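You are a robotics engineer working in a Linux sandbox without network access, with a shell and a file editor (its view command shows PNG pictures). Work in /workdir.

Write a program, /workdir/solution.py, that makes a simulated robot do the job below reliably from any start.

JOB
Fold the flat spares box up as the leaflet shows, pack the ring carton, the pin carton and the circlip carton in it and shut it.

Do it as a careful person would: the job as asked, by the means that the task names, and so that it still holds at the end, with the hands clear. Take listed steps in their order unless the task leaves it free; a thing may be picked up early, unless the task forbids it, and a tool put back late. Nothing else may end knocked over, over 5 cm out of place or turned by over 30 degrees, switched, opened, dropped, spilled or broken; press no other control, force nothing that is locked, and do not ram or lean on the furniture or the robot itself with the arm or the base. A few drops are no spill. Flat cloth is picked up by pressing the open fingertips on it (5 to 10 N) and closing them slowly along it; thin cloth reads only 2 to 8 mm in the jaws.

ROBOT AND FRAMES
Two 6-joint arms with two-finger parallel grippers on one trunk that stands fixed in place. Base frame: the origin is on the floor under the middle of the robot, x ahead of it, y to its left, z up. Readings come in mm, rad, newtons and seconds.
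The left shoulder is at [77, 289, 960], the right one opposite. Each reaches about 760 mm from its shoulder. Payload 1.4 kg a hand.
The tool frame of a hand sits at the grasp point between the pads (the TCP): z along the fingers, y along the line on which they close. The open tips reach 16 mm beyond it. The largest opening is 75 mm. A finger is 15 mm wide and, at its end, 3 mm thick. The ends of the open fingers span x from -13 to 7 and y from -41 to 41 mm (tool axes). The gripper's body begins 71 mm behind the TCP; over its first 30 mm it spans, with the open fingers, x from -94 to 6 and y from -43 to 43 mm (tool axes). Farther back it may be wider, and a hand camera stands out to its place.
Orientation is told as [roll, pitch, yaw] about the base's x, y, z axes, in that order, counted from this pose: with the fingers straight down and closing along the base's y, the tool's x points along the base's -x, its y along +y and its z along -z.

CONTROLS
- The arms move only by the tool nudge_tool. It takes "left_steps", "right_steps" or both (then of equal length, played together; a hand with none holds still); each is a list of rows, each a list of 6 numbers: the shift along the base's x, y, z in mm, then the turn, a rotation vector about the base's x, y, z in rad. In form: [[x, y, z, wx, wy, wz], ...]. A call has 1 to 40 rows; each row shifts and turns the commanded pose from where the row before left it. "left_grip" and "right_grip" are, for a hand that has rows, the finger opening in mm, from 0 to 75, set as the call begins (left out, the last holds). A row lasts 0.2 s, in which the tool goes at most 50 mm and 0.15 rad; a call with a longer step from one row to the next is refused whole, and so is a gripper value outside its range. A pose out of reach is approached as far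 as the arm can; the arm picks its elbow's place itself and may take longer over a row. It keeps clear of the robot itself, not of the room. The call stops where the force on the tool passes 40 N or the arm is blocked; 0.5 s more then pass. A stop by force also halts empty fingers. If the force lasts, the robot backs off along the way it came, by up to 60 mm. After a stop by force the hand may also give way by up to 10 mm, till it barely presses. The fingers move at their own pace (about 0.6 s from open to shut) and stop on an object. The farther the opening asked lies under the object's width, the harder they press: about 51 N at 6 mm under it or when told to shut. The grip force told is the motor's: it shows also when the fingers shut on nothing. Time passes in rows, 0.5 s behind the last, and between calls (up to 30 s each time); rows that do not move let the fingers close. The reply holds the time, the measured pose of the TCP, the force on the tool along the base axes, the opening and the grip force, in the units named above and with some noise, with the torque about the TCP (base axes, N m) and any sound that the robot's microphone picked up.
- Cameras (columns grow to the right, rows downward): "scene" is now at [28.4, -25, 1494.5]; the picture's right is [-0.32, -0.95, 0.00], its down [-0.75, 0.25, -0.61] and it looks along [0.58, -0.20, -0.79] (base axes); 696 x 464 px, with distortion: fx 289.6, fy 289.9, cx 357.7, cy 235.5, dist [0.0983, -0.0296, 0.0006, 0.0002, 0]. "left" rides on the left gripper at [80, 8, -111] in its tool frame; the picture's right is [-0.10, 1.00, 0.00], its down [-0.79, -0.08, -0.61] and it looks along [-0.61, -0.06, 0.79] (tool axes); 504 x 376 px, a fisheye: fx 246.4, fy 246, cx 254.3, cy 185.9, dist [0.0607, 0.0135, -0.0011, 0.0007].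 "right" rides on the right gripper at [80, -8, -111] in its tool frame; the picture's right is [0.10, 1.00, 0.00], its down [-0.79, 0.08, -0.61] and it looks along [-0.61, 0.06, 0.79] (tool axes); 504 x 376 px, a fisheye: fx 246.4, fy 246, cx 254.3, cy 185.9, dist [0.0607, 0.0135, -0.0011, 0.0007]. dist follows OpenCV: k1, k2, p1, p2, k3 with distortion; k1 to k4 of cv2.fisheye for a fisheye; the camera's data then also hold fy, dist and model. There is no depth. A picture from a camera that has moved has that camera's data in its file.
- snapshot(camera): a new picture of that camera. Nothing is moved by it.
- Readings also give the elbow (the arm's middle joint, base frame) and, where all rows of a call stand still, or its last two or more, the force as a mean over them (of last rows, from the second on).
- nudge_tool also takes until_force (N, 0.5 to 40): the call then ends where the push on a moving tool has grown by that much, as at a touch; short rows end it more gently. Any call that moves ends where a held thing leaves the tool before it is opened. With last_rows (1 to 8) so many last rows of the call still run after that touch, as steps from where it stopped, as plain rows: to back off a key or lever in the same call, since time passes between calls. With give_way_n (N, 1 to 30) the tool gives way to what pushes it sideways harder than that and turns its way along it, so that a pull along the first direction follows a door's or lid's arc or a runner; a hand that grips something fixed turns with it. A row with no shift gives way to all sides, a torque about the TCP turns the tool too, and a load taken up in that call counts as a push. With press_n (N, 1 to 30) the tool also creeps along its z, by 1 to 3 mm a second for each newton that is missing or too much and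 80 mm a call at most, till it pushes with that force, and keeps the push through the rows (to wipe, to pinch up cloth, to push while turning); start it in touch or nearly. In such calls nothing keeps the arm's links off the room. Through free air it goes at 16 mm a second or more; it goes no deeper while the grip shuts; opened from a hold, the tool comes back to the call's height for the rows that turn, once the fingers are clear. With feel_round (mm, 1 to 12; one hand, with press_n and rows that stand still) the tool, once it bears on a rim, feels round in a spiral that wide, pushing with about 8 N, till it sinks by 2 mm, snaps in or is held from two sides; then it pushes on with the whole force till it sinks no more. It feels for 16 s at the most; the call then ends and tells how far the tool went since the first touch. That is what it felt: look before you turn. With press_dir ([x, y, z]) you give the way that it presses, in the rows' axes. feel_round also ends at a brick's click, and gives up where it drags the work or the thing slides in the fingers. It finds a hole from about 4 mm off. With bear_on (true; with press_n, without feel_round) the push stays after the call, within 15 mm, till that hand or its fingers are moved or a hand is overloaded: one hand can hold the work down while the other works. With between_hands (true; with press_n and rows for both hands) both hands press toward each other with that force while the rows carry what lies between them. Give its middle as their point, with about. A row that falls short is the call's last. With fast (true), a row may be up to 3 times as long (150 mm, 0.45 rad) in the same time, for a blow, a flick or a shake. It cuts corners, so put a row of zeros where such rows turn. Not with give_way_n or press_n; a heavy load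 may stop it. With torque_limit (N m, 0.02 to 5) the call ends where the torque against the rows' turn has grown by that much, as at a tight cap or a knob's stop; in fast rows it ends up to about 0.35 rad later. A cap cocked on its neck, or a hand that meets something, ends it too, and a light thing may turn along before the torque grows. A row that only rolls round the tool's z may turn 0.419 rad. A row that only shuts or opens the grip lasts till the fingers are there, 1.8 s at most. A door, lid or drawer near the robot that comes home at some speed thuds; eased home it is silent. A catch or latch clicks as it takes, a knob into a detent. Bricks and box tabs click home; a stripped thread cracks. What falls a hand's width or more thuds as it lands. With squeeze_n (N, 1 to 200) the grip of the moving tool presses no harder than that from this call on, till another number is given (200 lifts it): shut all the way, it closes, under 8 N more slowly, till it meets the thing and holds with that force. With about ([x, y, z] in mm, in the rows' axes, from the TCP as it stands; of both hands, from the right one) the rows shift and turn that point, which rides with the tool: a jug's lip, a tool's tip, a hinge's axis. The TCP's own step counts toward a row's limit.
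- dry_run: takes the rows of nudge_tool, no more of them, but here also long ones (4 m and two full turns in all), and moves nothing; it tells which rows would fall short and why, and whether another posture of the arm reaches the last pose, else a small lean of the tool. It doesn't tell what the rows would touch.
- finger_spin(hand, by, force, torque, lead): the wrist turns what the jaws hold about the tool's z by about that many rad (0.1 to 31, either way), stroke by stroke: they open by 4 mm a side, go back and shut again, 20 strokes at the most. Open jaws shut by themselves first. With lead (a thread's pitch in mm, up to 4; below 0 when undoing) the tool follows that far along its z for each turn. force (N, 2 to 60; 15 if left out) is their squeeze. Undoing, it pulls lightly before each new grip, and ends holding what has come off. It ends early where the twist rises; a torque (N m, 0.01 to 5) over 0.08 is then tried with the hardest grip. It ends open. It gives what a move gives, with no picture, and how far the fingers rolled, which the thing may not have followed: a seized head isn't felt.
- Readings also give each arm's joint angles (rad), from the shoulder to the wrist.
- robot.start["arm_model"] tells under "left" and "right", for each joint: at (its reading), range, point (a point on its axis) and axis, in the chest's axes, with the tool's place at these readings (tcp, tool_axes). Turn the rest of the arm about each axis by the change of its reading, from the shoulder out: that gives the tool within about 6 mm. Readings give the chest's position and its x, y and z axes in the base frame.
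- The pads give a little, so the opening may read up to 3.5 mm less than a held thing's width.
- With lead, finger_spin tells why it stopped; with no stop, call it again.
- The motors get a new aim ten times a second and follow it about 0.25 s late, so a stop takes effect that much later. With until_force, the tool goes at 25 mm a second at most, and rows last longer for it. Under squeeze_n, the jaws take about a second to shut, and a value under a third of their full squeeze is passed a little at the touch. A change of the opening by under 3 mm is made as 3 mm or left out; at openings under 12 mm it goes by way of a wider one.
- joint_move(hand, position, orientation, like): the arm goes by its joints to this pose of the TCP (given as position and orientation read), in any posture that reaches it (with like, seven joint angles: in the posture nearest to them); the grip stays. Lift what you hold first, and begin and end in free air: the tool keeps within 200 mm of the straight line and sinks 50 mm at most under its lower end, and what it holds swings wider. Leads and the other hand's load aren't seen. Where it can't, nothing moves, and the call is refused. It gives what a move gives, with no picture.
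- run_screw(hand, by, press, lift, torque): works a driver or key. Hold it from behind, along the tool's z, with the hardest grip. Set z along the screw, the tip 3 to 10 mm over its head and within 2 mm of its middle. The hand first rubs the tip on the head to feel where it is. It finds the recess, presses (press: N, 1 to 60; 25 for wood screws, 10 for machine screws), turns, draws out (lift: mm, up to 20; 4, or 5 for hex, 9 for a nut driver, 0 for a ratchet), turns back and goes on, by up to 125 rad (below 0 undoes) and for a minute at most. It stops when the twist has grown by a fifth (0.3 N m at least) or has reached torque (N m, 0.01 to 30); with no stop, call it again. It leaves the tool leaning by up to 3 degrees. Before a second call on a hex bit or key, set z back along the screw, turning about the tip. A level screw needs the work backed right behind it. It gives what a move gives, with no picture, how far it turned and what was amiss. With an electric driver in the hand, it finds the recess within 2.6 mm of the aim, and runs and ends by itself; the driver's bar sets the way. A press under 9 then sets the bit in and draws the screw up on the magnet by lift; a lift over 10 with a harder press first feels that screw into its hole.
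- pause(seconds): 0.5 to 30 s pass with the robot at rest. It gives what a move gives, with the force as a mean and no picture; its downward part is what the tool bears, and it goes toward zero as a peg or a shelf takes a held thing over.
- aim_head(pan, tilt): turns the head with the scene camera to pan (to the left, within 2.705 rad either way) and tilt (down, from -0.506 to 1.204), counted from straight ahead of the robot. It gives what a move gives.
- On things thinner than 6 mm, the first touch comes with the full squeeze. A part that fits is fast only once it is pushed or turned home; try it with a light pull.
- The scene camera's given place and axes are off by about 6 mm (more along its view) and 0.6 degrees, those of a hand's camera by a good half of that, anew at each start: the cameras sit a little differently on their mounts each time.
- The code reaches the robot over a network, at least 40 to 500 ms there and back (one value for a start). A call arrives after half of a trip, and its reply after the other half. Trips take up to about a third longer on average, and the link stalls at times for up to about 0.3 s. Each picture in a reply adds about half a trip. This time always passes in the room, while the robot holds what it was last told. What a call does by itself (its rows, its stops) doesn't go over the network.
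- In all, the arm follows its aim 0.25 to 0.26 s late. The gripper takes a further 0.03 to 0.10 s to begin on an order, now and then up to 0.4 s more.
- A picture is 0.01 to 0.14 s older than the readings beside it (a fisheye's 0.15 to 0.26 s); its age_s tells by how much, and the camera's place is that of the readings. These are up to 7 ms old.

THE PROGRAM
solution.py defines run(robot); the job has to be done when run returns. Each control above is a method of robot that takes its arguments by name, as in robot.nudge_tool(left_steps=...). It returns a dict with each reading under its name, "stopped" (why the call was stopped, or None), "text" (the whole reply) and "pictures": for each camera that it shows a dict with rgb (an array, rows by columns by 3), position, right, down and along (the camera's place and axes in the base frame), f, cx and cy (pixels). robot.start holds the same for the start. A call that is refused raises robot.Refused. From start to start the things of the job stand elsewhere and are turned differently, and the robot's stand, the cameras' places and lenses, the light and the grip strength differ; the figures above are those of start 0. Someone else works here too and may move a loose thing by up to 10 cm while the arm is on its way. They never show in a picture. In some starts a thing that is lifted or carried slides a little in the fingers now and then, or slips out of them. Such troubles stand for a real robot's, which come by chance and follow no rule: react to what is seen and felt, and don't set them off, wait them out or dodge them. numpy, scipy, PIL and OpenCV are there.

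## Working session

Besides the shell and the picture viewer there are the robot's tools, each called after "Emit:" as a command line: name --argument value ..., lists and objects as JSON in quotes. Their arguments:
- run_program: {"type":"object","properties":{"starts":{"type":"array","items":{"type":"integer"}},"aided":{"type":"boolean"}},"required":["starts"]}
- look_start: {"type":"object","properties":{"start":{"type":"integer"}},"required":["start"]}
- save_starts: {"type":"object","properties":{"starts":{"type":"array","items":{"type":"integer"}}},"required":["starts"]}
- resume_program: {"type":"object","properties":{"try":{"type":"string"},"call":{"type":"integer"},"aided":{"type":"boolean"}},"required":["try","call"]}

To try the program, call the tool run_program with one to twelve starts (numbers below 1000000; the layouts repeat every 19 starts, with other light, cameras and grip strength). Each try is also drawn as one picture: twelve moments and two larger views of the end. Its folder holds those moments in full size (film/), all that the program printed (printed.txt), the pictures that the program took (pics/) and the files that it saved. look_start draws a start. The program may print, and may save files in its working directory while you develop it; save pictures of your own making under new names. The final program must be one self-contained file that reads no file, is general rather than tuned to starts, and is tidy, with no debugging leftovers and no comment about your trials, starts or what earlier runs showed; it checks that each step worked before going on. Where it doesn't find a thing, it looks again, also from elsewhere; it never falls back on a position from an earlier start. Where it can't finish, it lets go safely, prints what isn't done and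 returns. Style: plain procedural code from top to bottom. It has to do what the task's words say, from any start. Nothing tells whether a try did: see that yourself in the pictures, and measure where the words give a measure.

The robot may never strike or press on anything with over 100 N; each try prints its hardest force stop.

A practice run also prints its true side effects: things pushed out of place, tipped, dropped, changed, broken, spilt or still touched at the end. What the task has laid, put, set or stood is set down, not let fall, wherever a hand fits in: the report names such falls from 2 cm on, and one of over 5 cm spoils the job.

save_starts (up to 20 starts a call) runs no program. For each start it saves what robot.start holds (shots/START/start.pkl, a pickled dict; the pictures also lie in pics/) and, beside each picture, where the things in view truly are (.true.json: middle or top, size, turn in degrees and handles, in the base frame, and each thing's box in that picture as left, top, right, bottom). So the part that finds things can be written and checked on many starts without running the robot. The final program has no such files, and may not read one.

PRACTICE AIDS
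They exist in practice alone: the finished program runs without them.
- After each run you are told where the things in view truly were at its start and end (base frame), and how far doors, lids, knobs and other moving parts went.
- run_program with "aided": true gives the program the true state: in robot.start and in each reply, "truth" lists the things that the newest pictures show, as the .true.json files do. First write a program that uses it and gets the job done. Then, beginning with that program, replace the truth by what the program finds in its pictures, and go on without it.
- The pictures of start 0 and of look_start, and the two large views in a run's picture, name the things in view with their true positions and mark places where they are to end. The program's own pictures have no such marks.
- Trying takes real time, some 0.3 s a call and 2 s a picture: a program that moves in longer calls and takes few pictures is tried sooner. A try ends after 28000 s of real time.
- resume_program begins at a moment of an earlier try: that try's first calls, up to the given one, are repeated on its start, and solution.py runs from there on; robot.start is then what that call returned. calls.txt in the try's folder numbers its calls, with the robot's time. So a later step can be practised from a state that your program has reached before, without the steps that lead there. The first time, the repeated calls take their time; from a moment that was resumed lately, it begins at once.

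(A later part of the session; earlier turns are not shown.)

Emit:
run_program --starts '[130,131,132,133,134,135,136,137,138,139,140,141]' --aided true

```text
start 130: the program ran to its end; ended at 1314 s after 592 calls; force stops 0; side effects: none; picture: runs/118_start130/film.png
truly, at the start (base frame, mm): flat spares box middle [359.0, 159.0, 741.0], turned 22.0 degrees; ring carton middle [342.0, -188.0, 749.0], turned 72.0 degrees; flat spares box inside top [358.0, 160.0, 743.0], turned 22.0 degrees; pin carton middle [454.0, -85.0, 750.0], turned 115.0 degrees; circlip carton middle [235.0, -62.0, 749.0], turned 9.0 degrees; flat spares box left side middle [246.0, 114.0, 741.0], turned to 0.0 degrees (shut 90.0, open 0.0); flat spares box front wall middle [394.0, 70.0, 741.0], turned to -0.0 degrees (shut 90.0, open 0.0); flat spares box left front ear middle [282.0, 24.0, 741.0], turned to -0.0 degrees (shut 90.0, open 0.0); flat spares box wall top middle [404.0, 44.0, 741.0], turned to -0.0 degrees (shut 90.0, open 0.0); flat spares box back wall middle [323.0, 248.0, 741.0], turned to -0.0 degrees (shut 90.0, open 0.0); flat spares box left back ear middle [212.0, 203.0, 741.0], turned to 0.0 degrees (shut 90.0, open 0.0); flat spares box inner wall middle [414.0, 19.0, 741.0], turned to -0.0 degrees (shut 90.0, open 0.0); flat spares box right side middle [471.0, 203.0, 741.0], turned to 0.0 degrees (shut 90.0, open 0.0); flat spares box right front ear middle [507.0, 112.0, 741.0], turned to -0.0 degrees (shut 90.0, open 0.0); flat spares box right back ear middle [436.0, 292.0, 741.0], turned to 0.0 degrees (shut 90.0, open 0.0); flat spares box lid middle [290.0, 332.0, 741.0], turned to -0.0 degrees (shut 90.0, open 0.0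)
truly, at the end (base frame, mm): flat spares box inside top [426.0, 42.0, 743.0], turned 2.0 degrees; flat spares box left back ear middle [354.0, 106.0, 766.0], turned to 89.6 degrees (shut 90.0, open 0.0); flat spares box back wall middle [423.0, 113.0, 766.0], turned to 87.5 degrees (shut 90.0, open 0.0); flat spares box lid middle [425.0, 47.0, 788.0], turned to 94.0 degrees (shut 90.0, open 0.0); flat spares box left lid wing middle [333.0, 42.0, 770.0], turned to 88.3 degrees (shut 90.0, open 0.0); flat spares box left side middle [329.0, 37.0, 766.0], turned to 89.5 degrees (shut 90.0, open 0.0); leaflet middle [671.0, 233.0, 873.0], turned -90.0 degrees; flat spares box wall top middle [428.0, -28.0, 790.0], turned to 79.6 degrees (shut 90.0, open 0.0)
truly, parts that move: flat spares box left side turns from 90 (shut) to 0 (open) degrees: 0 at the start, 0 to 134.9 on the way, 89.5 at the end; flat spares box front wall turns from 90 (shut) to 0 (open) degrees: -0 at the start, -0 to 96.9 on the way, 89.5 at the end; flat spares box left front ear turns from 90 (shut) to 0 (open) degrees: -0 at the start, -1.4 to 128.5 on the way, 89.6 at the end; flat spares box wall top turns from 90 (shut) to 0 (open) degrees: -0 at the start, -0 to 92.8 on the way, 79.6 at the end; flat spares box back wall turns from 90 (shut) to 0 (open) degrees: -0 at the start, -0.6 to 90.6 on the way, 87.5 at the end; flat spares box left back ear turns from 90 (shut) to 0 (open) degrees: 0 at the start, -1.4 to 155.9 on the way, 89.6 at the end; flat spares box inner wall turns from 90 (shut) to 0 (open) degrees: -0 at the start, -1.3 to 108.1 on the way, 99.5 at the end; flat spares box right side turns from 90 (shut) to 0 (open) degrees: 0 at the start, 0 to 134.4 on the way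, 88.7 at the end

start 131: the program ran to its end; ended at 1393 s after 660 calls; force stops 0; side effects: none; picture: runs/118_start131/film.png
truly, at the start (base frame, mm): flat spares box middle [427.0, 135.0, 741.0], turned 36.0 degrees; ring carton middle [315.0, -131.0, 749.0], turned -164.0 degrees; flat spares box inside top [426.0, 136.0, 743.0], turned 36.0 degrees; pin carton middle [535.0, -163.0, 750.0], turned -39.0 degrees; circlip carton middle [515.0, -101.0, 749.0], turned -160.0 degrees; flat spares box left back ear middle [274.0, 142.0, 741.0], turned to 0.0 degrees (shut 90.0, open 0.0); flat spares box left side middle [329.0, 65.0, 741.0], turned to 0.0 degrees (shut 90.0, open 0.0); flat spares box back wall middle [371.0, 213.0, 741.0], turned to -0.0 degrees (shut 90.0, open 0.0); flat spares box left lid wing middle [227.0, 224.0, 741.0], turned to 0.0 degrees (shut 90.0, open 0.0); flat spares box left front ear middle [386.0, -15.0, 741.0], turned to -0.0 degrees (shut 90.0, open 0.0); flat spares box lid middle [319.0, 286.0, 741.0], turned to -0.0 degrees (shut 90.0, open 0.0); flat spares box front wall middle [483.0, 57.0, 741.0], turned to -0.0 degrees (shut 90.0, open 0.0); flat spares box wall top middle [499.0, 35.0, 741.0], turned to -0.0 degrees (shut 90.0, open 0.0); flat spares box right back ear middle [469.0, 283.0, 741.0], turned to 0.0 degrees (shut 90.0, open 0.0); flat spares box inner wall middle [515.0, 13.0, 741.0], turned to -0.0 degrees (shut 90.0, open 0.0); flat spares box right side middle [525.0, 205.0, 741.0], turned to 0.0 degrees (shut 90.0, open 0.0)
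truly, at the end (base frame, mm): flat spares box inside top [431.0, 53.0, 743.0], turned 30.0 degrees; flat spares box back wall middle [395.0, 114.0, 766.0], turned to 87.5 degrees (shut 90.0, open 0.0); flat spares box lid middle [428.0, 57.0, 786.0], turned to 95.2 degrees (shut 90.0, open 0.0); flat spares box right side middle [515.0, 100.0, 766.0], turned to 89.7 degrees (shut 90.0, open 0.0)
truly, parts that move: flat spares box left back ear turns from 90 (shut) to 0 (open) degrees: 0 at the start, -4.3 to 154.1 on the way, 89.4 at the end; flat spares box left side turns from 90 (shut) to 0 (open) degrees: 0 at the start, 0 to 136.6 on the way, 89.7 at the end; flat spares box back wall turns from 90 (shut) to 0 (open) degrees: -0 at the start, -0.5 to 90.5 on the way, 87.5 at the end; flat spares box left lid wing turns from 90 (shut) to 0 (open) degrees: 0 at the start, -2.3 to 153.7 on the way, 87.9 at the end; flat spares box left front ear turns from 90 (shut) to 0 (open) degrees: -0 at the start, -4.3 to 130.9 on the way, 89.6 at the end; flat spares box lid turns from 90 (shut) to 0 (open) degrees: -0 at the start, -0 to 95.3 on the way, 95.2 at the end; flat spares box front wall turns from 90 (shut) to 0 (open) degrees: -0 at the start, -0.1 to 97.5 on the way, 89.5 at the end; flat spares box wall top turns from 90 (shut) to 0 (open) degrees: -0 at the start, -0 to 97.7 on the way, 91.9 at the end

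start 132: the program ran to its end; ended at 1667 s after 746 calls; force stops 0; side effects: none; picture: runs/118_start132/film.png
truly, at the start (base frame, mm): flat spares box middle [338.0, 138.0, 741.0], turned 24.0 degrees; ring carton middle [473.0, -67.0, 749.0], turned -132.0 degrees; flat spares box inside top [338.0, 140.0, 743.0], turned 24.0 degrees; pin carton middle [530.0, -124.0, 750.0], turned 74.0 degrees; circlip carton middle [567.0, -29.0, 749.0], turned 55.0 degrees; flat spares box back wall middle [300.0, 226.0, 741.0], turned to -0.0 degrees (shut 90.0, open 0.0); flat spares box left side middle [228.0, 90.0, 741.0], turned to 0.0 degrees (shut 90.0, open 0.0); flat spares box left back ear middle [190.0, 177.0, 741.0], turned to 0.0 degrees (shut 90.0, open 0.0); flat spares box front wall middle [377.0, 51.0, 741.0], turned to -0.0 degrees (shut 90.0, open 0.0); flat spares box right side middle [449.0, 187.0, 741.0], turned to 0.0 degrees (shut 90.0, open 0.0); flat spares box left front ear middle [267.0, 1.0, 741.0], turned to -0.0 degrees (shut 90.0, open 0.0); flat spares box wall top middle [388.0, 26.0, 741.0], turned to -0.0 degrees (shut 90.0, open 0.0); flat spares box lid middle [264.0, 309.0, 741.0], turned to -0.0 degrees (shut 90.0, open 0.0); flat spares box right back ear middle [410.0, 274.0, 741.0], turned to 0.0 degrees (shut 90.0, open 0.0); flat spares box left lid wing middle [162.0, 267.0, 741.0], turned to 0.0 degrees (shut 90.0, open 0.0); flat spares box inner wall middle [399.0, 1.0, 741.0], turned to -0.0 degrees (shut 90.0, open 0.0)
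truly, at the end (base frame, mm): flat spares box inside top [428.0, 56.0, 743.0], turned 3.0 degrees; leaflet middle [532.0, 430.0, 873.0], turned -46.0 degrees; flat spares box left back ear middle [354.0, 119.0, 766.0], turned to 89.6 degrees (shut 90.0, open 0.0); flat spares box back wall middle [424.0, 127.0, 766.0], turned to 87.5 degrees (shut 90.0, open 0.0); flat spares box lid middle [427.0, 62.0, 787.0], turned to 94.7 degrees (shut 90.0, open 0.0); flat spares box left lid wing middle [335.0, 54.0, 769.0], turned to 87.8 degrees (shut 90.0, open 0.0); flat spares box left side middle [331.0, 49.0, 766.0], turned to 89.6 degrees (shut 90.0, open 0.0)
truly, parts that move: flat spares box back wall turns from 90 (shut) to 0 (open) degrees: -0 at the start, -1.1 to 90.6 on the way, 87.5 at the end; flat spares box left side turns from 90 (shut) to 0 (open) degrees: 0 at the start, 0 to 131.8 on the way, 89.6 at the end; flat spares box left back ear turns from 90 (shut) to 0 (open) degrees: 0 at the start, 0 to 155.5 on the way, 89.6 at the end; flat spares box front wall turns from 90 (shut) to 0 (open) degrees: -0 at the start, -0 to 99.9 on the way, 89.5 at the end; flat spares box right side turns from 90 (shut) to 0 (open) degrees: 0 at the start, 0 to 134.4 on the way, 88.9 at the end; flat spares box left front ear turns from 90 (shut) to 0 (open) degrees: -0 at the start, -0 to 133.2 on the way, 89.6 at the end; flat spares box wall top turns from 90 (shut) to 0 (open) degrees: -0 at the start, -0 to 96.1 on the way, 82.1 at the end; flat spares box lid turns from 90 (shut) to 0 (open) degrees: -0 at the start, -0 to 94.7 on the way, 94.7 at the end

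start 133: the program ran to its end; ended at 1636 s after 728 calls; force stops 0; side effects: none; picture: runs/118_start133/film.png
truly, at the start (base frame, mm): flat spares box middle [484.0, 100.0, 741.0], turned -9.0 degrees; ring carton middle [482.0, -226.0, 749.0], turned -63.0 degrees; flat spares box inside top [484.0, 102.0, 743.0], turned -9.0 degrees; pin carton middle [589.0, -179.0, 750.0], turned -159.0 degrees; circlip carton middle [415.0, -128.0, 749.0], turned 177.0 degrees; flat spares box left side middle [365.0, 118.0, 741.0], turned to 0.0 degrees (shut 90.0, open 0.0); flat spares box left back ear middle [379.0, 212.0, 741.0], turned to 0.0 degrees (shut 90.0, open 0.0); flat spares box left front ear middle [350.0, 22.0, 741.0], turned to -0.0 degrees (shut 90.0, open 0.0); flat spares box front wall middle [470.0, 6.0, 741.0], turned to -0.0 degrees (shut 90.0, open 0.0); flat spares box back wall middle [498.0, 195.0, 741.0], turned to -0.0 degrees (shut 90.0, open 0.0); flat spares box left lid wing middle [403.0, 304.0, 741.0], turned to 0.0 degrees (shut 90.0, open 0.0); flat spares box wall top middle [466.0, -21.0, 741.0], turned to -0.0 degrees (shut 90.0, open 0.0); flat spares box inner wall middle [462.0, -48.0, 741.0], turned to -0.0 degrees (shut 90.0, open 0.0); flat spares box lid middle [511.0, 285.0, 741.0], turned to -0.0 degrees (shut 90.0, open 0.0); flat spares box right side middle [603.0, 82.0, 741.0], turned to 0.0 degrees (shut 90.0, open 0.0); flat spares box right back ear middle [617.0, 177.0, 741.0], turned to 0.0 degrees (shut 90.0, open 0.0)
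truly, at the end (base frame, mm): flat spares box inside top [442.0, 47.0, 743.0], turned -1.0 degrees; flat spares box left back ear middle [373.0, 115.0, 766.0], turned to 89.4 degrees (shut 90.0, open 0.0); flat spares box back wall middle [443.0, 118.0, 766.0], turned to 87.4 degrees (shut 90.0, open 0.0); flat spares box left lid wing middle [350.0, 51.0, 770.0], turned to 89.0 degrees (shut 90.0, open 0.0); flat spares box left side middle [346.0, 46.0, 766.0], turned to 89.7 degrees (shut 90.0, open 0.0); flat spares box lid middle [442.0, 52.0, 788.0], turned to 93.6 degrees (shut 90.0, open 0.0)
truly, parts that move: flat spares box left side turns from 90 (shut) to 0 (open) degrees: 0 at the start, 0 to 135.3 on the way, 89.7 at the end; flat spares box left back ear turns from 90 (shut) to 0 (open) degrees: 0 at the start, -1.9 to 153.8 on the way, 89.4 at the end; flat spares box left front ear turns from 90 (shut) to 0 (open) degrees: -0 at the start, -1.9 to 129.6 on the way, 89.6 at the end; flat spares box front wall turns from 90 (shut) to 0 (open) degrees: -0 at the start, -0 to 98.4 on the way, 89.4 at the end; flat spares box back wall turns from 90 (shut) to 0 (open) degrees: -0 at the start, -0.4 to 90.6 on the way, 87.4 at the end; flat spares box left lid wing turns from 90 (shut) to 0 (open) degrees: 0 at the start, 0 to 155.3 on the way, 89 at the end; flat spares box wall top turns from 90 (shut) to 0 (open) degrees: -0 at the start, -0 to 98.6 on the way, 83.5 at the end; flat spares box inner wall turns from 90 (shut) to 0 (open) degrees: -0 at the start, -1.3 to 107.5 on the way, 95.6 at the end

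start 134: the program ran to its end; ended at 1623 s after 694 calls; force stops 1, the hardest at 40 N; side effects: none; picture: runs/118_start134/film.png
truly, at the start (base frame, mm): flat spares box middle [490.0, 120.0, 741.0], turned 4.0 degrees; ring carton middle [612.0, -178.0, 749.0], turned -52.0 degrees; flat spares box inside top [490.0, 122.0, 743.0], turned 4.0 degrees; pin carton middle [485.0, -88.0, 750.0], turned 15.0 degrees; circlip carton middle [445.0, -173.0, 749.0], turned -140.0 degrees; flat spares box left side middle [370.0, 112.0, 741.0], turned to 0.0 degrees (shut 90.0, open 0.0); flat spares box left back ear middle [364.0, 207.0, 741.0], turned to 0.0 degrees (shut 90.0, open 0.0); flat spares box left front ear middle [376.0, 15.0, 741.0], turned to -0.0 degrees (shut 90.0, open 0.0); flat spares box left lid wing middle [368.0, 302.0, 741.0], turned to 0.0 degrees (shut 90.0, open 0.0); flat spares box back wall middle [484.0, 216.0, 741.0], turned to -0.0 degrees (shut 90.0, open 0.0); flat spares box front wall middle [497.0, 25.0, 741.0], turned to -0.0 degrees (shut 90.0, open 0.0); flat spares box inner wall middle [500.0, -30.0, 741.0], turned to -0.0 degrees (shut 90.0, open 0.0); flat spares box wall top middle [498.0, -3.0, 741.0], turned to -0.0 degrees (shut 90.0, open 0.0); flat spares box lid middle [478.0, 306.0, 741.0], turned to 0.0 degrees (shut 90.0, open 0.0); flat spares box right side middle [611.0, 128.0, 741.0], turned to 0.0 degrees (shut 90.0, open 0.0); flat spares box right back ear middle [604.0, 223.0, 741.0], turned to 0.0 degrees (shut 90.0, open 0.0)
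truly, at the end (base frame, mm): flat spares box inside top [447.0, 54.0, 743.0], turned 1.0 degrees; flat spares box left back ear middle [376.0, 120.0, 766.0], turned to 89.6 degrees (shut 90.0, open 0.0); flat spares box back wall middle [446.0, 125.0, 766.0], turned to 87.5 degrees (shut 90.0, open 0.0); flat spares box left lid wing middle [354.0, 56.0, 769.0], turned to 88.3 degrees (shut 90.0, open 0.0); flat spares box lid middle [447.0, 59.0, 787.0], turned to 94.6 degrees (shut 90.0, open 0.0); flat spares box left side middle [350.0, 51.0, 766.0], turned to 89.6 degrees (shut 90.0, open 0.0)
truly, parts that move: flat spares box left side turns from 90 (shut) to 0 (open) degrees: 0 at the start, 0 to 130.4 on the way, 89.6 at the end; flat spares box left back ear turns from 90 (shut) to 0 (open) degrees: 0 at the start, 0 to 152.6 on the way, 89.6 at the end; flat spares box left front ear turns from 90 (shut) to 0 (open) degrees: -0 at the start, -0 to 135.3 on the way, 89.6 at the end; flat spares box left lid wing turns from 90 (shut) to 0 (open) degrees: 0 at the start, -1.2 to 152.4 on the way, 88.3 at the end; flat spares box back wall turns from 90 (shut) to 0 (open) degrees: -0 at the start, -0.8 to 90.6 on the way, 87.5 at the end; flat spares box front wall turns from 90 (shut) to 0 (open) degrees: -0 at the start, -0.1 to 98.1 on the way, 89.5 at the end; flat spares box inner wall turns from 90 (shut) to 0 (open) degrees: -0 at the start, -1.3 to 107.3 on the way, 98.6 at the end; flat spares box wall top turns from 90 (shut) to 0 (open) degrees: -0 at the start, -0 to 98.8 on the way, 80.4 at the end

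start 135: the program ran to its end; ended at 1537 s after 727 calls; force stops 0; side effects: none; picture: runs/118_start135/film.png
truly, at the start (base frame, mm): flat spares box middle [437.0, 122.0, 741.0], turned 14.0 degrees; ring carton middle [409.0, -154.0, 749.0], turned -121.0 degrees; flat spares box inside top [437.0, 124.0, 743.0], turned 14.0 degrees; pin carton middle [487.0, -105.0, 750.0], turned 123.0 degrees; circlip carton middle [289.0, -77.0, 749.0], turned 168.0 degrees; flat spares box left back ear middle [297.0, 184.0, 741.0], turned to 0.0 degrees (shut 90.0, open 0.0); flat spares box back wall middle [413.0, 215.0, 741.0], turned to -0.0 degrees (shut 90.0, open 0.0); flat spares box left side middle [320.0, 92.0, 741.0], turned to 0.0 degrees (shut 90.0, open 0.0); flat spares box left lid wing middle [283.0, 278.0, 741.0], turned to 0.0 degrees (shut 90.0, open 0.0); flat spares box lid middle [391.0, 302.0, 741.0], turned to -0.0 degrees (shut 90.0, open 0.0); flat spares box left front ear middle [344.0, -2.0, 741.0], turned to -0.0 degrees (shut 90.0, open 0.0); flat spares box front wall middle [461.0, 29.0, 741.0], turned to -0.0 degrees (shut 90.0, open 0.0); flat spares box right back ear middle [530.0, 244.0, 741.0], turned to 0.0 degrees (shut 90.0, open 0.0); flat spares box right side middle [554.0, 152.0, 741.0], turned to 0.0 degrees (shut 90.0, open 0.0); flat spares box wall top middle [468.0, 3.0, 741.0], turned to -0.0 degrees (shut 90.0, open 0.0); flat spares box lid flap middle [369.0, 386.0, 741.0], turned to 0.0 degrees (shut 90.0, open 0.0)
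truly, at the end (base frame, mm): flat spares box inside top [426.0, 58.0, 743.0], turned 35.0 degrees; flat spares box back wall middle [386.0, 116.0, 766.0], turned to 87.5 degrees (shut 90.0, open 0.0); flat spares box lid middle [423.0, 62.0, 787.0], turned to 94.9 degrees (shut 90.0, open 0.0); flat spares box right side middle [507.0, 111.0, 766.0], turned to 89.7 degrees (shut 90.0, open 0.0)
truly, parts that move: flat spares box left back ear turns from 90 (shut) to 0 (open) degrees: 0 at the start, -0.7 to 152.6 on the way, 89.5 at the end; flat spares box back wall turns from 90 (shut) to 0 (open) degrees: -0 at the start, -0.8 to 90.5 on the way, 87.5 at the end; flat spares box left side turns from 90 (shut) to 0 (open) degrees: 0 at the start, 0 to 134.5 on the way, 89.7 at the end; flat spares box left lid wing turns from 90 (shut) to 0 (open) degrees: 0 at the start, 0 to 151.7 on the way, 87.8 at the end; flat spares box lid turns from 90 (shut) to 0 (open) degrees: -0 at the start, -0.1 to 94.9 on the way, 94.9 at the end; flat spares box left front ear turns from 90 (shut) to 0 (open) degrees: -0 at the start, -0.7 to 142.5 on the way, 89.6 at the end; flat spares box front wall turns from 90 (shut) to 0 (open) degrees: -0 at the start, -0 to 104.3 on the way, 89.4 at the end; flat spares box right back ear turns from 90 (shut) to 0 (open) degrees: 0 at the start, -0.5 to 149.8 on the way, 89.6 at the end

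start 136: the program ran to its end; ended at 1641 s after 698 calls; force stops 0; side effects: none; picture: runs/118_start136/film.png
truly, at the start (base frame, mm): flat spares box middle [465.0, 247.0, 741.0], turned -160.0 degrees; ring carton middle [431.0, -119.0, 749.0], turned -96.0 degrees; flat spares box inside top [466.0, 246.0, 743.0], turned -160.0 degrees; pin carton middle [531.0, -169.0, 750.0], turned 56.0 degrees; circlip carton middle [362.0, -13.0, 749.0], turned 164.0 degrees; flat spares box right side middle [352.0, 205.0, 741.0], turned to 0.0 degrees (shut 90.0, open 0.0); flat spares box right front ear middle [318.0, 297.0, 741.0], turned to -0.0 degrees (shut 90.0, open 0.0); flat spares box right back ear middle [385.0, 116.0, 741.0], turned to 0.0 degrees (shut 90.0, open 0.0); flat spares box front wall middle [432.0, 337.0, 741.0], turned to -0.0 degrees (shut 90.0, open 0.0); flat spares box wall top middle [422.0, 363.0, 741.0], turned to -0.0 degrees (shut 90.0, open 0.0); flat spares box back wall middle [498.0, 157.0, 741.0], turned to -0.0 degrees (shut 90.0, open 0.0); flat spares box inner wall middle [413.0, 388.0, 741.0], turned to 0.0 degrees (shut 90.0, open 0.0); flat spares box right lid wing middle [427.0, 32.0, 741.0], turned to 0.0 degrees (shut 90.0, open 0.0); flat spares box lid middle [530.0, 73.0, 741.0], turned to 0.0 degrees (shut 90.0, open 0.0); flat spares box left side middle [578.0, 289.0, 741.0], turned to 0.0 degrees (shut 90.0, open 0.0); flat spares box left front ear middle [544.0, 380.0, 741.0], turned to -0.0 degrees (shut 90.0, open 0.0)
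truly, at the end (base frame, mm): flat spares box middle [433.0, 50.0, 741.0], turned 0.0 degrees; flat spares box inside top [433.0, 52.0, 743.0], turned 0.0 degrees; flat spares box left back ear middle [364.0, 119.0, 766.0], turned to 89.5 degrees (shut 90.0, open 0.0); flat spares box back wall middle [433.0, 123.0, 766.0], turned to 87.5 degrees (shut 90.0, open 0.0); flat spares box left lid wing middle [340.0, 55.0, 770.0], turned to 87.8 degrees (shut 90.0, open 0.0); flat spares box lid middle [433.0, 57.0, 788.0], turned to 94.0 degrees (shut 90.0, open 0.0); flat spares box left side middle [336.0, 51.0, 766.0], turned to 89.7 degrees (shut 90.0, open 0.0)
truly, parts that move: flat spares box right side turns from 90 (shut) to 0 (open) degrees: 0 at the start, 0 to 132.8 on the way, 88.8 at the end; flat spares box right front ear turns from 90 (shut) to 0 (open) degrees: -0 at the start, -0.1 to 129 on the way, 89.6 at the end; flat spares box right back ear turns from 90 (shut) to 0 (open) degrees: 0 at the start, -0.1 to 154.4 on the way, 91.5 at the end; flat spares box front wall turns from 90 (shut) to 0 (open) degrees: -0 at the start, -0 to 97.7 on the way, 89.5 at the end; flat spares box wall top turns from 90 (shut) to 0 (open) degrees: -0 at the start, -0 to 98.7 on the way, 81.1 at the end; flat spares box back wall turns from 90 (shut) to 0 (open) degrees: -0 at the start, -0.6 to 90.6 on the way, 87.5 at the end; flat spares box inner wall turns from 90 (shut) to 0 (open) degrees: 0 at the start, -1.3 to 109.6 on the way, 98 at the end; flat spares box right lid wing turns from 90 (shut) to 0 (open) degrees: 0 at the start, 0 to 156.5 on the way, 90.2 at the end

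start 137: the program ran to its end; ended at 1308 s after 606 calls; force stops 1, the hardest at 40 N; side effects: none; picture: runs/118_start137/film.png
truly, at the start (base frame, mm): flat spares box middle [372.0, 136.0, 741.0], turned 2.0 degrees; ring carton middle [448.0, -132.0, 749.0], turned 167.0 degrees; flat spares box inside top [372.0, 137.0, 743.0], turned 2.0 degrees; pin carton middle [535.0, -189.0, 750.0], turned -83.0 degrees; circlip carton middle [525.0, -75.0, 749.0], turned -74.0 degrees; flat spares box front wall middle [375.0, 40.0, 741.0], turned to -0.0 degrees (shut 90.0, open 0.0); flat spares box left side middle [251.0, 132.0, 741.0], turned to 0.0 degrees (shut 90.0, open 0.0); flat spares box left front ear middle [255.0, 34.0, 741.0], turned to -0.0 degrees (shut 90.0, open 0.0); flat spares box wall top middle [376.0, 13.0, 741.0], turned to -0.0 degrees (shut 90.0, open 0.0); flat spares box inner wall middle [377.0, -14.0, 741.0], turned to -0.0 degrees (shut 90.0, open 0.0); flat spares box back wall middle [369.0, 231.0, 741.0], turned to -0.0 degrees (shut 90.0, open 0.0); flat spares box left back ear middle [248.0, 227.0, 741.0], turned to 0.0 degrees (shut 90.0, open 0.0); flat spares box right side middle [492.0, 140.0, 741.0], turned to 0.0 degrees (shut 90.0, open 0.0); flat spares box right front ear middle [496.0, 42.0, 741.0], turned to -0.0 degrees (shut 90.0, open 0.0); flat spares box right back ear middle [489.0, 235.0, 741.0], turned to 0.0 degrees (shut 90.0, open 0.0); flat spares box lid middle [365.0, 322.0, 741.0], turned to -0.0 degrees (shut 90.0, open 0.0)
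truly, at the end (base frame, mm): flat spares box inside top [419.0, 53.0, 743.0], turned 31.0 degrees; flat spares box back wall middle [383.0, 114.0, 766.0], turned to 87.5 degrees (shut 90.0, open 0.0); flat spares box lid middle [416.0, 58.0, 786.0], turned to 95.2 degrees (shut 90.0, open 0.0); flat spares box right side middle [503.0, 101.0, 766.0], turned to 89.7 degrees (shut 90.0, open 0.0)
truly, parts that move: flat spares box front wall turns from 90 (shut) to 0 (open) degrees: -0 at the start, -0 to 100.1 on the way, 89.5 at the end; flat spares box left side turns from 90 (shut) to 0 (open) degrees: 0 at the start, 0 to 134.6 on the way, 89.7 at the end; flat spares box left front ear turns from 90 (shut) to 0 (open) degrees: -0 at the start, -0.9 to 132.2 on the way, 89.6 at the end; flat spares box wall top turns from 90 (shut) to 0 (open) degrees: -0 at the start, -0 to 98.8 on the way, 82.3 at the end; flat spares box inner wall turns from 90 (shut) to 0 (open) degrees: -0 at the start, -1.3 to 108.1 on the way, 96.7 at the end; flat spares box back wall turns from 90 (shut) to 0 (open) degrees: -0 at the start, -0.6 to 90.6 on the way, 87.5 at the end; flat spares box left back ear turns from 90 (shut) to 0 (open) degrees: 0 at the start, -0.9 to 154.7 on the way, 89.6 at the end; flat spares box right side turns from 90 (shut) to 0 (open) degrees: 0 at the start, 0 to 134.4 on the way, 89.7 at the end

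start 138: the program ran to its end; ended at 1591 s after 723 calls; force stops 0; side effects: none; picture: runs/118_start138/film.png
truly, at the start (base frame, mm): flat spares box middle [367.0, 73.0, 741.0], turned 40.0 degrees; ring carton middle [548.0, -103.0, 749.0], turned 148.0 degrees; flat spares box inside top [366.0, 74.0, 743.0], turned 40.0 degrees; pin carton middle [608.0, 44.0, 750.0], turned 177.0 degrees; circlip carton middle [419.0, -175.0, 749.0], turned 180.0 degrees; flat spares box back wall middle [306.0, 146.0, 741.0], turned to -0.0 degrees (shut 90.0, open 0.0); flat spares box lid middle [247.0, 215.0, 741.0], turned to 0.0 degrees (shut 90.0, open 0.0); flat spares box left front ear middle [338.0, -79.0, 741.0], turned to -0.0 degrees (shut 90.0, open 0.0); flat spares box left back ear middle [214.0, 68.0, 741.0], turned to 0.0 degrees (shut 90.0, open 0.0); flat spares box right back ear middle [398.0, 223.0, 741.0], turned to 0.0 degrees (shut 90.0, open 0.0); flat spares box left lid wing middle [161.0, 147.0, 741.0], turned to 0.0 degrees (shut 90.0, open 0.0); flat spares box right lid wing middle [330.0, 289.0, 741.0], turned to 0.0 degrees (shut 90.0, open 0.0); flat spares box left side middle [275.0, -5.0, 741.0], turned to 0.0 degrees (shut 90.0, open 0.0); flat spares box right side middle [460.0, 151.0, 741.0], turned to 0.0 degrees (shut 90.0, open 0.0); flat spares box lid flap middle [192.0, 281.0, 741.0], turned to 0.0 degrees (shut 90.0, open 0.0); flat spares box wall top middle [447.0, -21.0, 741.0], turned to -0.0 degrees (shut 90.0, open 0.0)
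truly, at the end (base frame, mm): flat spares box inside top [433.0, 47.0, 743.0], turned 27.0 degrees; leaflet middle [443.0, 396.0, 873.0], turned -34.0 degrees; flat spares box back wall middle [400.0, 110.0, 766.0], turned to 87.5 degrees (shut 90.0, open 0.0); flat spares box lid middle [430.0, 52.0, 786.0], turned to 95.3 degrees (shut 90.0, open 0.0)
truly, parts that move: flat spares box back wall turns from 90 (shut) to 0 (open) degrees: -0 at the start, -0 to 90.6 on the way, 87.5 at the end; flat spares box lid turns from 90 (shut) to 0 (open) degrees: 0 at the start, -0.1 to 95.3 on the way, 95.3 at the end; flat spares box left front ear turns from 90 (shut) to 0 (open) degrees: -0 at the start, -2.8 to 133.7 on the way, 89.6 at the end; flat spares box left back ear turns from 90 (shut) to 0 (open) degrees: 0 at the start, -2.8 to 151.6 on the way, 89.5 at the end; flat spares box right back ear turns from 90 (shut) to 0 (open) degrees: 0 at the start, -1.5 to 158.3 on the way, 93.3 at the end; flat spares box left lid wing turns from 90 (shut) to 0 (open) degrees: 0 at the start, 0 to 155.2 on the way, 88.9 at the end; flat spares box right lid wing turns from 90 (shut) to 0 (open) degrees: 0 at the start, -0.2 to 155.1 on the way, 89.4 at the end; flat spares box left side turns from 90 (shut) to 0 (open) degrees: 0 at the start, 0 to 135.8 on the way, 89.7 at the end

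start 139: the program ran to its end; ended at 1385 s after 629 calls; force stops 0; side effects: none; picture: runs/118_start139/film.png
truly, at the start (base frame, mm): flat spares box middle [428.0, 57.0, 741.0], turned -3.0 degrees; ring carton middle [625.0, -139.0, 749.0], turned -59.0 degrees; flat spares box inside top [428.0, 59.0, 743.0], turned -3.0 degrees; pin carton middle [462.0, -198.0, 750.0], turned 113.0 degrees; circlip carton middle [343.0, -167.0, 749.0], turned 13.0 degrees; flat spares box left side middle [308.0, 63.0, 741.0], turned to 0.0 degrees (shut 90.0, open 0.0); flat spares box left back ear middle [312.0, 158.0, 741.0], turned to 0.0 degrees (shut 90.0, open 0.0); flat spares box back wall middle [433.0, 153.0, 741.0], turned to -0.0 degrees (shut 90.0, open 0.0); flat spares box left lid wing middle [327.0, 252.0, 741.0], turned to 0.0 degrees (shut 90.0, open 0.0); flat spares box left front ear middle [303.0, -34.0, 741.0], turned to -0.0 degrees (shut 90.0, open 0.0); flat spares box lid middle [437.0, 243.0, 741.0], turned to -0.0 degrees (shut 90.0, open 0.0); flat spares box front wall middle [423.0, -38.0, 741.0], turned to -0.0 degrees (shut 90.0, open 0.0); flat spares box inner wall middle [421.0, -93.0, 741.0], turned to -0.0 degrees (shut 90.0, open 0.0); flat spares box wall top middle [422.0, -66.0, 741.0], turned to -0.0 degrees (shut 90.0, open 0.0); flat spares box right side middle [549.0, 51.0, 741.0], turned to 0.0 degrees (shut 90.0, open 0.0); flat spares box right back ear middle [553.0, 147.0, 741.0], turned to 0.0 degrees (shut 90.0, open 0.0)
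truly, at the end (base frame, mm): flat spares box inside top [427.0, 45.0, 743.0], turned 0.0 degrees; flat spares box left back ear middle [357.0, 111.0, 766.0], turned to 89.6 degrees (shut 90.0, open 0.0); flat spares box back wall middle [426.0, 116.0, 766.0], turned to 87.5 degrees (shut 90.0, open 0.0); flat spares box left lid wing middle [334.0, 48.0, 769.0], turned to 88.7 degrees (shut 90.0, open 0.0); flat spares box lid middle [426.0, 50.0, 787.0], turned to 94.6 degrees (shut 90.0, open 0.0); flat spares box left side middle [330.0, 43.0, 766.0], turned to 89.6 degrees (shut 90.0, open 0.0)
truly, parts that move: flat spares box left side turns from 90 (shut) to 0 (open) degrees: 0 at the start, 0 to 134.5 on the way, 89.6 at the end; flat spares box left back ear turns from 90 (shut) to 0 (open) degrees: 0 at the start, -0.6 to 156.9 on the way, 89.6 at the end; flat spares box back wall turns from 90 (shut) to 0 (open) degrees: -0 at the start, -0.3 to 90.6 on the way, 87.5 at the end; flat spares box left lid wing turns from 90 (shut) to 0 (open) degrees: 0 at the start, -0.1 to 155 on the way, 88.7 at the end; flat spares box left front ear turns from 90 (shut) to 0 (open) degrees: -0 at the start, -0.6 to 126.5 on the way, 89.6 at the end; flat spares box lid turns from 90 (shut) to 0 (open) degrees: -0 at the start, -0 to 94.7 on the way, 94.6 at the end; flat spares box front wall turns from 90 (shut) to 0 (open) degrees: -0 at the start, -0 to 98.4 on the way, 89.5 at the end; flat spares box inner wall turns from 90 (shut) to 0 (open) degrees: -0 at the start, -1.3 to 107.9 on the way, 98.5 at the end

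start 140: the program ran to its end; ended at 1491 s after 646 calls; force stops 0; side effects: none; picture: runs/118_start140/film.png
truly, at the start (base frame, mm): flat spares box middle [509.0, 208.0, 741.0], turned 13.0 degrees; ring carton middle [574.0, -42.0, 749.0], turned 146.0 degrees; flat spares box inside top [509.0, 209.0, 743.0], turned 13.0 degrees; pin carton middle [499.0, -83.0, 750.0], turned 90.0 degrees; circlip carton middle [517.0, -164.0, 749.0], turned 143.0 degrees; flat spares box left side middle [392.0, 181.0, 741.0], turned to 0.0 degrees (shut 90.0, open 0.0); flat spares box left back ear middle [371.0, 274.0, 741.0], turned to 0.0 degrees (shut 90.0, open 0.0); flat spares box left front ear middle [414.0, 86.0, 741.0], turned to -0.0 degrees (shut 90.0, open 0.0); flat spares box left lid wing middle [360.0, 368.0, 741.0], turned to 0.0 degrees (shut 90.0, open 0.0); flat spares box back wall middle [488.0, 301.0, 741.0], turned to -0.0 degrees (shut 90.0, open 0.0); flat spares box front wall middle [531.0, 114.0, 741.0], turned to -0.0 degrees (shut 90.0, open 0.0); flat spares box wall top middle [537.0, 88.0, 741.0], turned to -0.0 degrees (shut 90.0, open 0.0); flat spares box lid middle [468.0, 389.0, 741.0], turned to 0.0 degrees (shut 90.0, open 0.0); flat spares box inner wall middle [543.0, 62.0, 741.0], turned to 0.0 degrees (shut 90.0, open 0.0); flat spares box right side middle [627.0, 235.0, 741.0], turned to 0.0 degrees (shut 90.0, open 0.0); flat spares box lid flap middle [448.0, 473.0, 741.0], turned to 0.0 degrees (shut 90.0, open 0.0)
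truly, at the end (base frame, mm): flat spares box inside top [451.0, 46.0, 743.0], turned 0.0 degrees; flat spares box left back ear middle [381.0, 113.0, 766.0], turned to 89.4 degrees (shut 90.0, open 0.0); flat spares box back wall middle [451.0, 117.0, 766.0], turned to 87.4 degrees (shut 90.0, open 0.0); flat spares box left lid wing middle [358.0, 49.0, 770.0], turned to 88.7 degrees (shut 90.0, open 0.0); flat spares box left side middle [354.0, 45.0, 766.0], turned to 89.7 degrees (shut 90.0, open 0.0); flat spares box lid middle [451.0, 52.0, 788.0], turned to 93.9 degrees (shut 90.0, open 0.0)
truly, parts that move: flat spares box left side turns from 90 (shut) to 0 (open) degrees: 0 at the start, 0 to 134.3 on the way, 89.7 at the end; flat spares box left back ear turns from 90 (shut) to 0 (open) degrees: 0 at the start, -0.4 to 153.7 on the way, 89.4 at the end; flat spares box left front ear turns from 90 (shut) to 0 (open) degrees: -0 at the start, -0.4 to 129.3 on the way, 89.6 at the end; flat spares box left lid wing turns from 90 (shut) to 0 (open) degrees: 0 at the start, -1.3 to 153.8 on the way, 88.7 at the end; flat spares box back wall turns from 90 (shut) to 0 (open) degrees: -0 at the start, -0.7 to 90.6 on the way, 87.4 at the end; flat spares box front wall turns from 90 (shut) to 0 (open) degrees: -0 at the start, -0.1 to 98.5 on the way, 89.5 at the end; flat spares box wall top turns from 90 (shut) to 0 (open) degrees: -0 at the start, -0 to 98.7 on the way, 80 at the end; flat spares box lid turns from 90 (shut) to 0 (open) degrees: 0 at the start, -0.2 to 93.9 on the way, 93.9 at the end

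start 141: the program ran to its end; ended at 1539 s after 695 calls; force stops 0; side effects: none; picture: runs/118_start141/film.png
truly, at the start (base frame, mm): flat spares box middle [317.0, 106.0, 741.0], turned -22.0 degrees; ring carton middle [224.0, -187.0, 749.0], turned -103.0 degrees; flat spares box inside top [318.0, 108.0, 743.0], turned -22.0 degrees; pin carton middle [206.0, -80.0, 750.0], turned -97.0 degrees; circlip carton middle [395.0, -174.0, 749.0], turned -171.0 degrees; flat spares box front wall middle [282.0, 17.0, 741.0], turned to -0.0 degrees (shut 90.0, open 0.0); flat spares box left side middle [205.0, 151.0, 741.0], turned to 0.0 degrees (shut 90.0, open 0.0); flat spares box right front ear middle [394.0, -28.0, 741.0], turned to -0.0 degrees (shut 90.0, open 0.0); flat spares box wall top middle [272.0, -8.0, 741.0], turned to -0.0 degrees (shut 90.0, open 0.0); flat spares box left front ear middle [170.0, 60.0, 741.0], turned to -0.0 degrees (shut 90.0, open 0.0); flat spares box inner wall middle [262.0, -33.0, 741.0], turned to -0.0 degrees (shut 90.0, open 0.0); flat spares box back wall middle [353.0, 195.0, 741.0], turned to -0.0 degrees (shut 90.0, open 0.0); flat spares box left back ear middle [240.0, 239.0, 741.0], turned to 0.0 degrees (shut 90.0, open 0.0); flat spares box right side middle [430.0, 62.0, 741.0], turned to 0.0 degrees (shut 90.0, open 0.0); flat spares box right back ear middle [464.0, 151.0, 741.0], turned to 0.0 degrees (shut 90.0, open 0.0); flat spares box lid middle [386.0, 280.0, 741.0], turned to -0.0 degrees (shut 90.0, open 0.0)
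truly, at the end (base frame, mm): flat spares box inside top [413.0, 42.0, 743.0], turned 0.0 degrees; flat spares box left back ear middle [344.0, 109.0, 766.0], turned to 89.7 degrees (shut 90.0, open 0.0); flat spares box back wall middle [413.0, 113.0, 766.0], turned to 87.5 degrees (shut 90.0, open 0.0); leaflet middle [634.0, 200.0, 873.0], turned -90.0 degrees; flat spares box lid middle [413.0, 47.0, 787.0], turned to 94.5 degrees (shut 90.0, open 0.0); flat spares box left lid wing middle [320.0, 46.0, 769.0], turned to 88.6 degrees (shut 90.0, open 0.0); flat spares box left side middle [316.0, 41.0, 766.0], turned to 89.7 degrees (shut 90.0, open 0.0); flat spares box wall top middle [412.0, -28.0, 790.0], turned to 86.1 degrees (shut 90.0, open 0.0)
truly, parts that move: flat spares box front wall turns from 90 (shut) to 0 (open) degrees: -0 at the start, -0.1 to 97.9 on the way, 89.4 at the end; flat spares box left side turns from 90 (shut) to 0 (open) degrees: 0 at the start, 0 to 135.5 on the way, 89.7 at the end; flat spares box right front ear turns from 90 (shut) to 0 (open) degrees: -0 at the start, -2.1 to 128.7 on the way, 89.6 at the end; flat spares box wall top turns from 90 (shut) to 0 (open) degrees: -0 at the start, -0 to 97.6 on the way, 86.1 at the end; flat spares box left front ear turns from 90 (shut) to 0 (open) degrees: -0 at the start, -2.3 to 128.4 on the way, 89.6 at the end; flat spares box inner wall turns from 90 (shut) to 0 (open) degrees: -0 at the start, -0 to 108 on the way, 93 at the end; flat spares box back wall turns from 90 (shut) to 0 (open) degrees: -0 at the start, -0.1 to 90.6 on the way, 87.5 at the end; flat spares box left back ear turns from 90 (shut) to 0 (open) degrees: 0 at the start, -2.3 to 155.1 on the way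, 89.7 at the end
```

```bash
cd /workdir && ./p "" 150 '!!|--- (end|fail)|Error|thud'; ./p "" 100 MISS | awk '/^==/{n=0;print;next} n++<2'
```

```text
== 118_start130
--- end at call 592, clock 1313
== 118_start131
 493 !! a carton is not in the jaws 
 648 !! the box does not look as it should 
--- end at call 660, clock 1393
== 118_start132
 622 !! a carton is not in the jaws 
--- end at call 746, clock 1666
== 118_start133
 337 !! the right hand cannot reach where it is needed  s- 89 fe- 90 s+ 89 fe+ 90 fr 91 rim 75 in 105
 353 !! the inner wall has not curled over 
 377 !! the inner wall has not curled over 
--- end at call 728, clock 1635
== 118_start134
--- end at call 694, clock 1621
== 118_start135
--- end at call 727, clock 1537
== 118_start136
--- end at call 698, clock 1639
== 118_start137
--- end at call 606, clock 1308
== 118_start138
--- end at call 723, clock 1590
== 118_start139
--- end at call 629, clock 1384
== 118_start140
--- end at call 646, clock 1490
== 118_start141
--- end at call 695, clock 1538
== 118_start130
== 118_start131
 635 A 167/213 box 432 51 y30 (-4 +2 +0) lid 95/38MISS
 639 r 80/135 box 432 51 y30 (-4 +2 +0) rim 90/80 in 89/99 lid 95/37MISS
== 118_start132
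== 118_start133
 347 A 217/220 box 441 187 y-8 (-4 +1 +1) fe- 90/115MISS rim 77/83 in 102/93
 351 r 60/69 box 441 186 y-8 (-4 +4 +1) fe- 90/115MISS in 101/93
== 118_start134
 160 r 62/68 box 460 134 y36 (-6 -3 -0) fe- 74/61MISS
 167 r 73/81 box 460 134 y36 (-6 -3 -0) fe- 74/62MISS
== 118_start135
 220 r 19/74 box 399 128 y-7 (+5 -8 -1) fe+ 78/92MISS
 226 l 78/81 box 399 128 y-7 (+7 -9 -1) fe+ 78/92MISS
== 118_start136
 554 A 203/214 box 431 120 y45 (-5 +5 +0) bk 20 flp 46 w- 87/66MISS
 568 r 113/125 box 431 120 y45 (-5 +5 +1) w- 87/66MISS
== 118_start137
== 118_start138
== 118_start139
 485 A 198/209 box 433 110 y45 (+2 +1 -0) bk 20 w- 89/60MISS
 629 A 145/145 box 427 43 y0 (+1 -1 +0) w- 89/120MISS
== 118_start140
 235 A 214/217 box 459 167 y37 (+7 -2 +0) fe+ 81/113MISS
 237 l 64/80 box 459 167 y37 (+7 -3 +1) fe+ 81/113MISS
== 118_start141
```

```bash
cd /workdir && awk '$1>=475 && $1<=510 || $1>=610' runs/118_start131/out.txt | cut -c1-220; echo; awk '$1>=605 && $1<=640' runs/118_start132/out.txt | cut -c1-220; grep -n -i "force\|stopped" runs/118_start134/out.txt runs/118_start137/out.txt | head; ls runs/118_start131
```

```text
       pushed 100% 3.6 N  s- 76
       pushed 97% 4.7 N  s- 136
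       pushed 100% 3.9 N  s+ 80
       pushed 98% 3.5 N  s+ 132
       pushed 100% 1.4 N  s- 75 fe- 130
       pushed 100% 0.9 N  s+ 70 fe+ 134
       pushed 99% 0.4 N  s- 77 be- 124
       pushed 98% 0.2 N  be- 137
       pushed 99% 0.6 N  be+ 138
       pushed 100% 1.5 N  s+ 92
       pushed 100% 3.2 N  s- 76 fe- 83 s+ 74 fe+ 82 fr 67 rim 21 in 12
       pushed 95% 9.4 N  fe- 124 fe+ 124 fr 97 rim 50 in 16
   [316] stopped in row 8 (right hand): the held thing left the tool; the commanded pose is now the measured one
   [320] heard: click, click
       pushed 99% 0.4 N  be- 154
       pushed 98% 0.1 N  be+ 152
       pushed 99% 6.6 N  bk 6 lid 46 flp 3
 483 A 258/267 box 428 49 y31 (-3 +2 +0) bk 20 flp 57/63
 483 >> pack lid: l 0.0/0.1 at [-48.   4.   5.] z [ 12.  -3. -99.] hold [0, 0] [  0.  -0. 100.] var 0.0 1s
 493 !! a carton is not in the jaws 
 501 A 235/236 box 428 49 y31 (-3 +2 +0)
 504 >> pack lid: r 0.0/0.1 at [-48.   4.   2.] z [ 12.  -4. -99.] hold [0, 0] [  0.  -0. 100.] var 0.0 1s
       pushed 99% 1.2 N  bk 90 lid 51
       pushed 89% 1.7 N  lid 60
       pushed 95% 5.9 N  flp 115
       pushed 62% 7.1 N  bk 85 lid 73 flp 107
       pushed 100% 4.0 N  bk 88 lid 85 flp 96
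       pushed 100% 5.0 N  lid 95 flp 84
 635 A 167/213 box 432 51 y30 (-4 +2 +0) lid 95/38MISS
 635 >> shut flap: l 0.5/1.1 at -30.0 z [ 17.  -0. -98.] hold [-25. -69.] [ 21.  49. -85.] var 0.5 0s
 639 r 80/135 box 432 51 y30 (-4 +2 +0) rim 90/80 in 89/99 lid 95/37MISS
 648 !! the box does not look as it should 
 648 l 135/171 box 432 51 y30 (-4 +2 +0) rim 92/80MISS in 89/99 lid 95/37MISS
 656 A 253/262 box 432 51 y30 (-4 +2 +0)
 660 A 253/261 box 432 51 y30 (-4 +2 +0)

 612 >> pack lid: r 0.0/1.8 at [16.  4.  2.] z [ 22. -42. -88.] hold [0, 0] [  0.  -0. 100.] var 0.0 1s
 622 !! a carton is not in the jaws 
 630 A 216/245 box 413 108 y45 (-2 +2 -0)
 633 >> pack lid: l 0.0/0.5 at [64.  4.  2.] z [ 16. -32. -93.] hold [0, 0] [ -0.  -0. 100.] var 0.0 1s
runs/118_start134/out.txt:83:   [394] stopped in row 1 (right hand): the force on the tool passed its limit at 40 N (the readings are from after the stop); the commanded pose is now the measured one
runs/118_start137/out.txt:66:   [321] stopped in row 1 (right hand): the force on the tool passed its limit at 40 N (the readings are from after the stop); the commanded pose is now the measured one
calls.txt
ckpt_108.pkl
ckpt_121.pkl
ckpt_140.pkl
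ckpt_168.pkl
ckpt_185.pkl
ckpt_199.pkl
ckpt_228.pkl
ckpt_249.pkl
ckpt_262.pkl
ckpt_285.pkl
ckpt_29.pkl
ckpt_324.pkl
ckpt_339.pkl
ckpt_353.pkl
ckpt_367.pkl
ckpt_383.pkl
ckpt_401.pkl
ckpt_42.pkl
ckpt_433.pkl
ckpt_449.pkl
ckpt_483.pkl
ckpt_504.pkl
ckpt_526.pkl
ckpt_551.pkl
ckpt_576.pkl
ckpt_59.pkl
ckpt_635.pkl
ckpt_75.pkl
ckpt_90.pkl
ckpt_end.pkl
ckpt_fold_ears.pkl
ckpt_fold_wings.pkl
ckpt_lock_front.pkl
ckpt_pack_cartons.pkl
ckpt_raise_back.pkl
ckpt_raise_front.pkl
ckpt_raise_sides.pkl
ckpt_shut_box.pkl
ckpt_square_back_ears.pkl
ckpt_survey.pkl
film
film.png
log.pkl
out.txt
pics
printed.txt
solution.py
```

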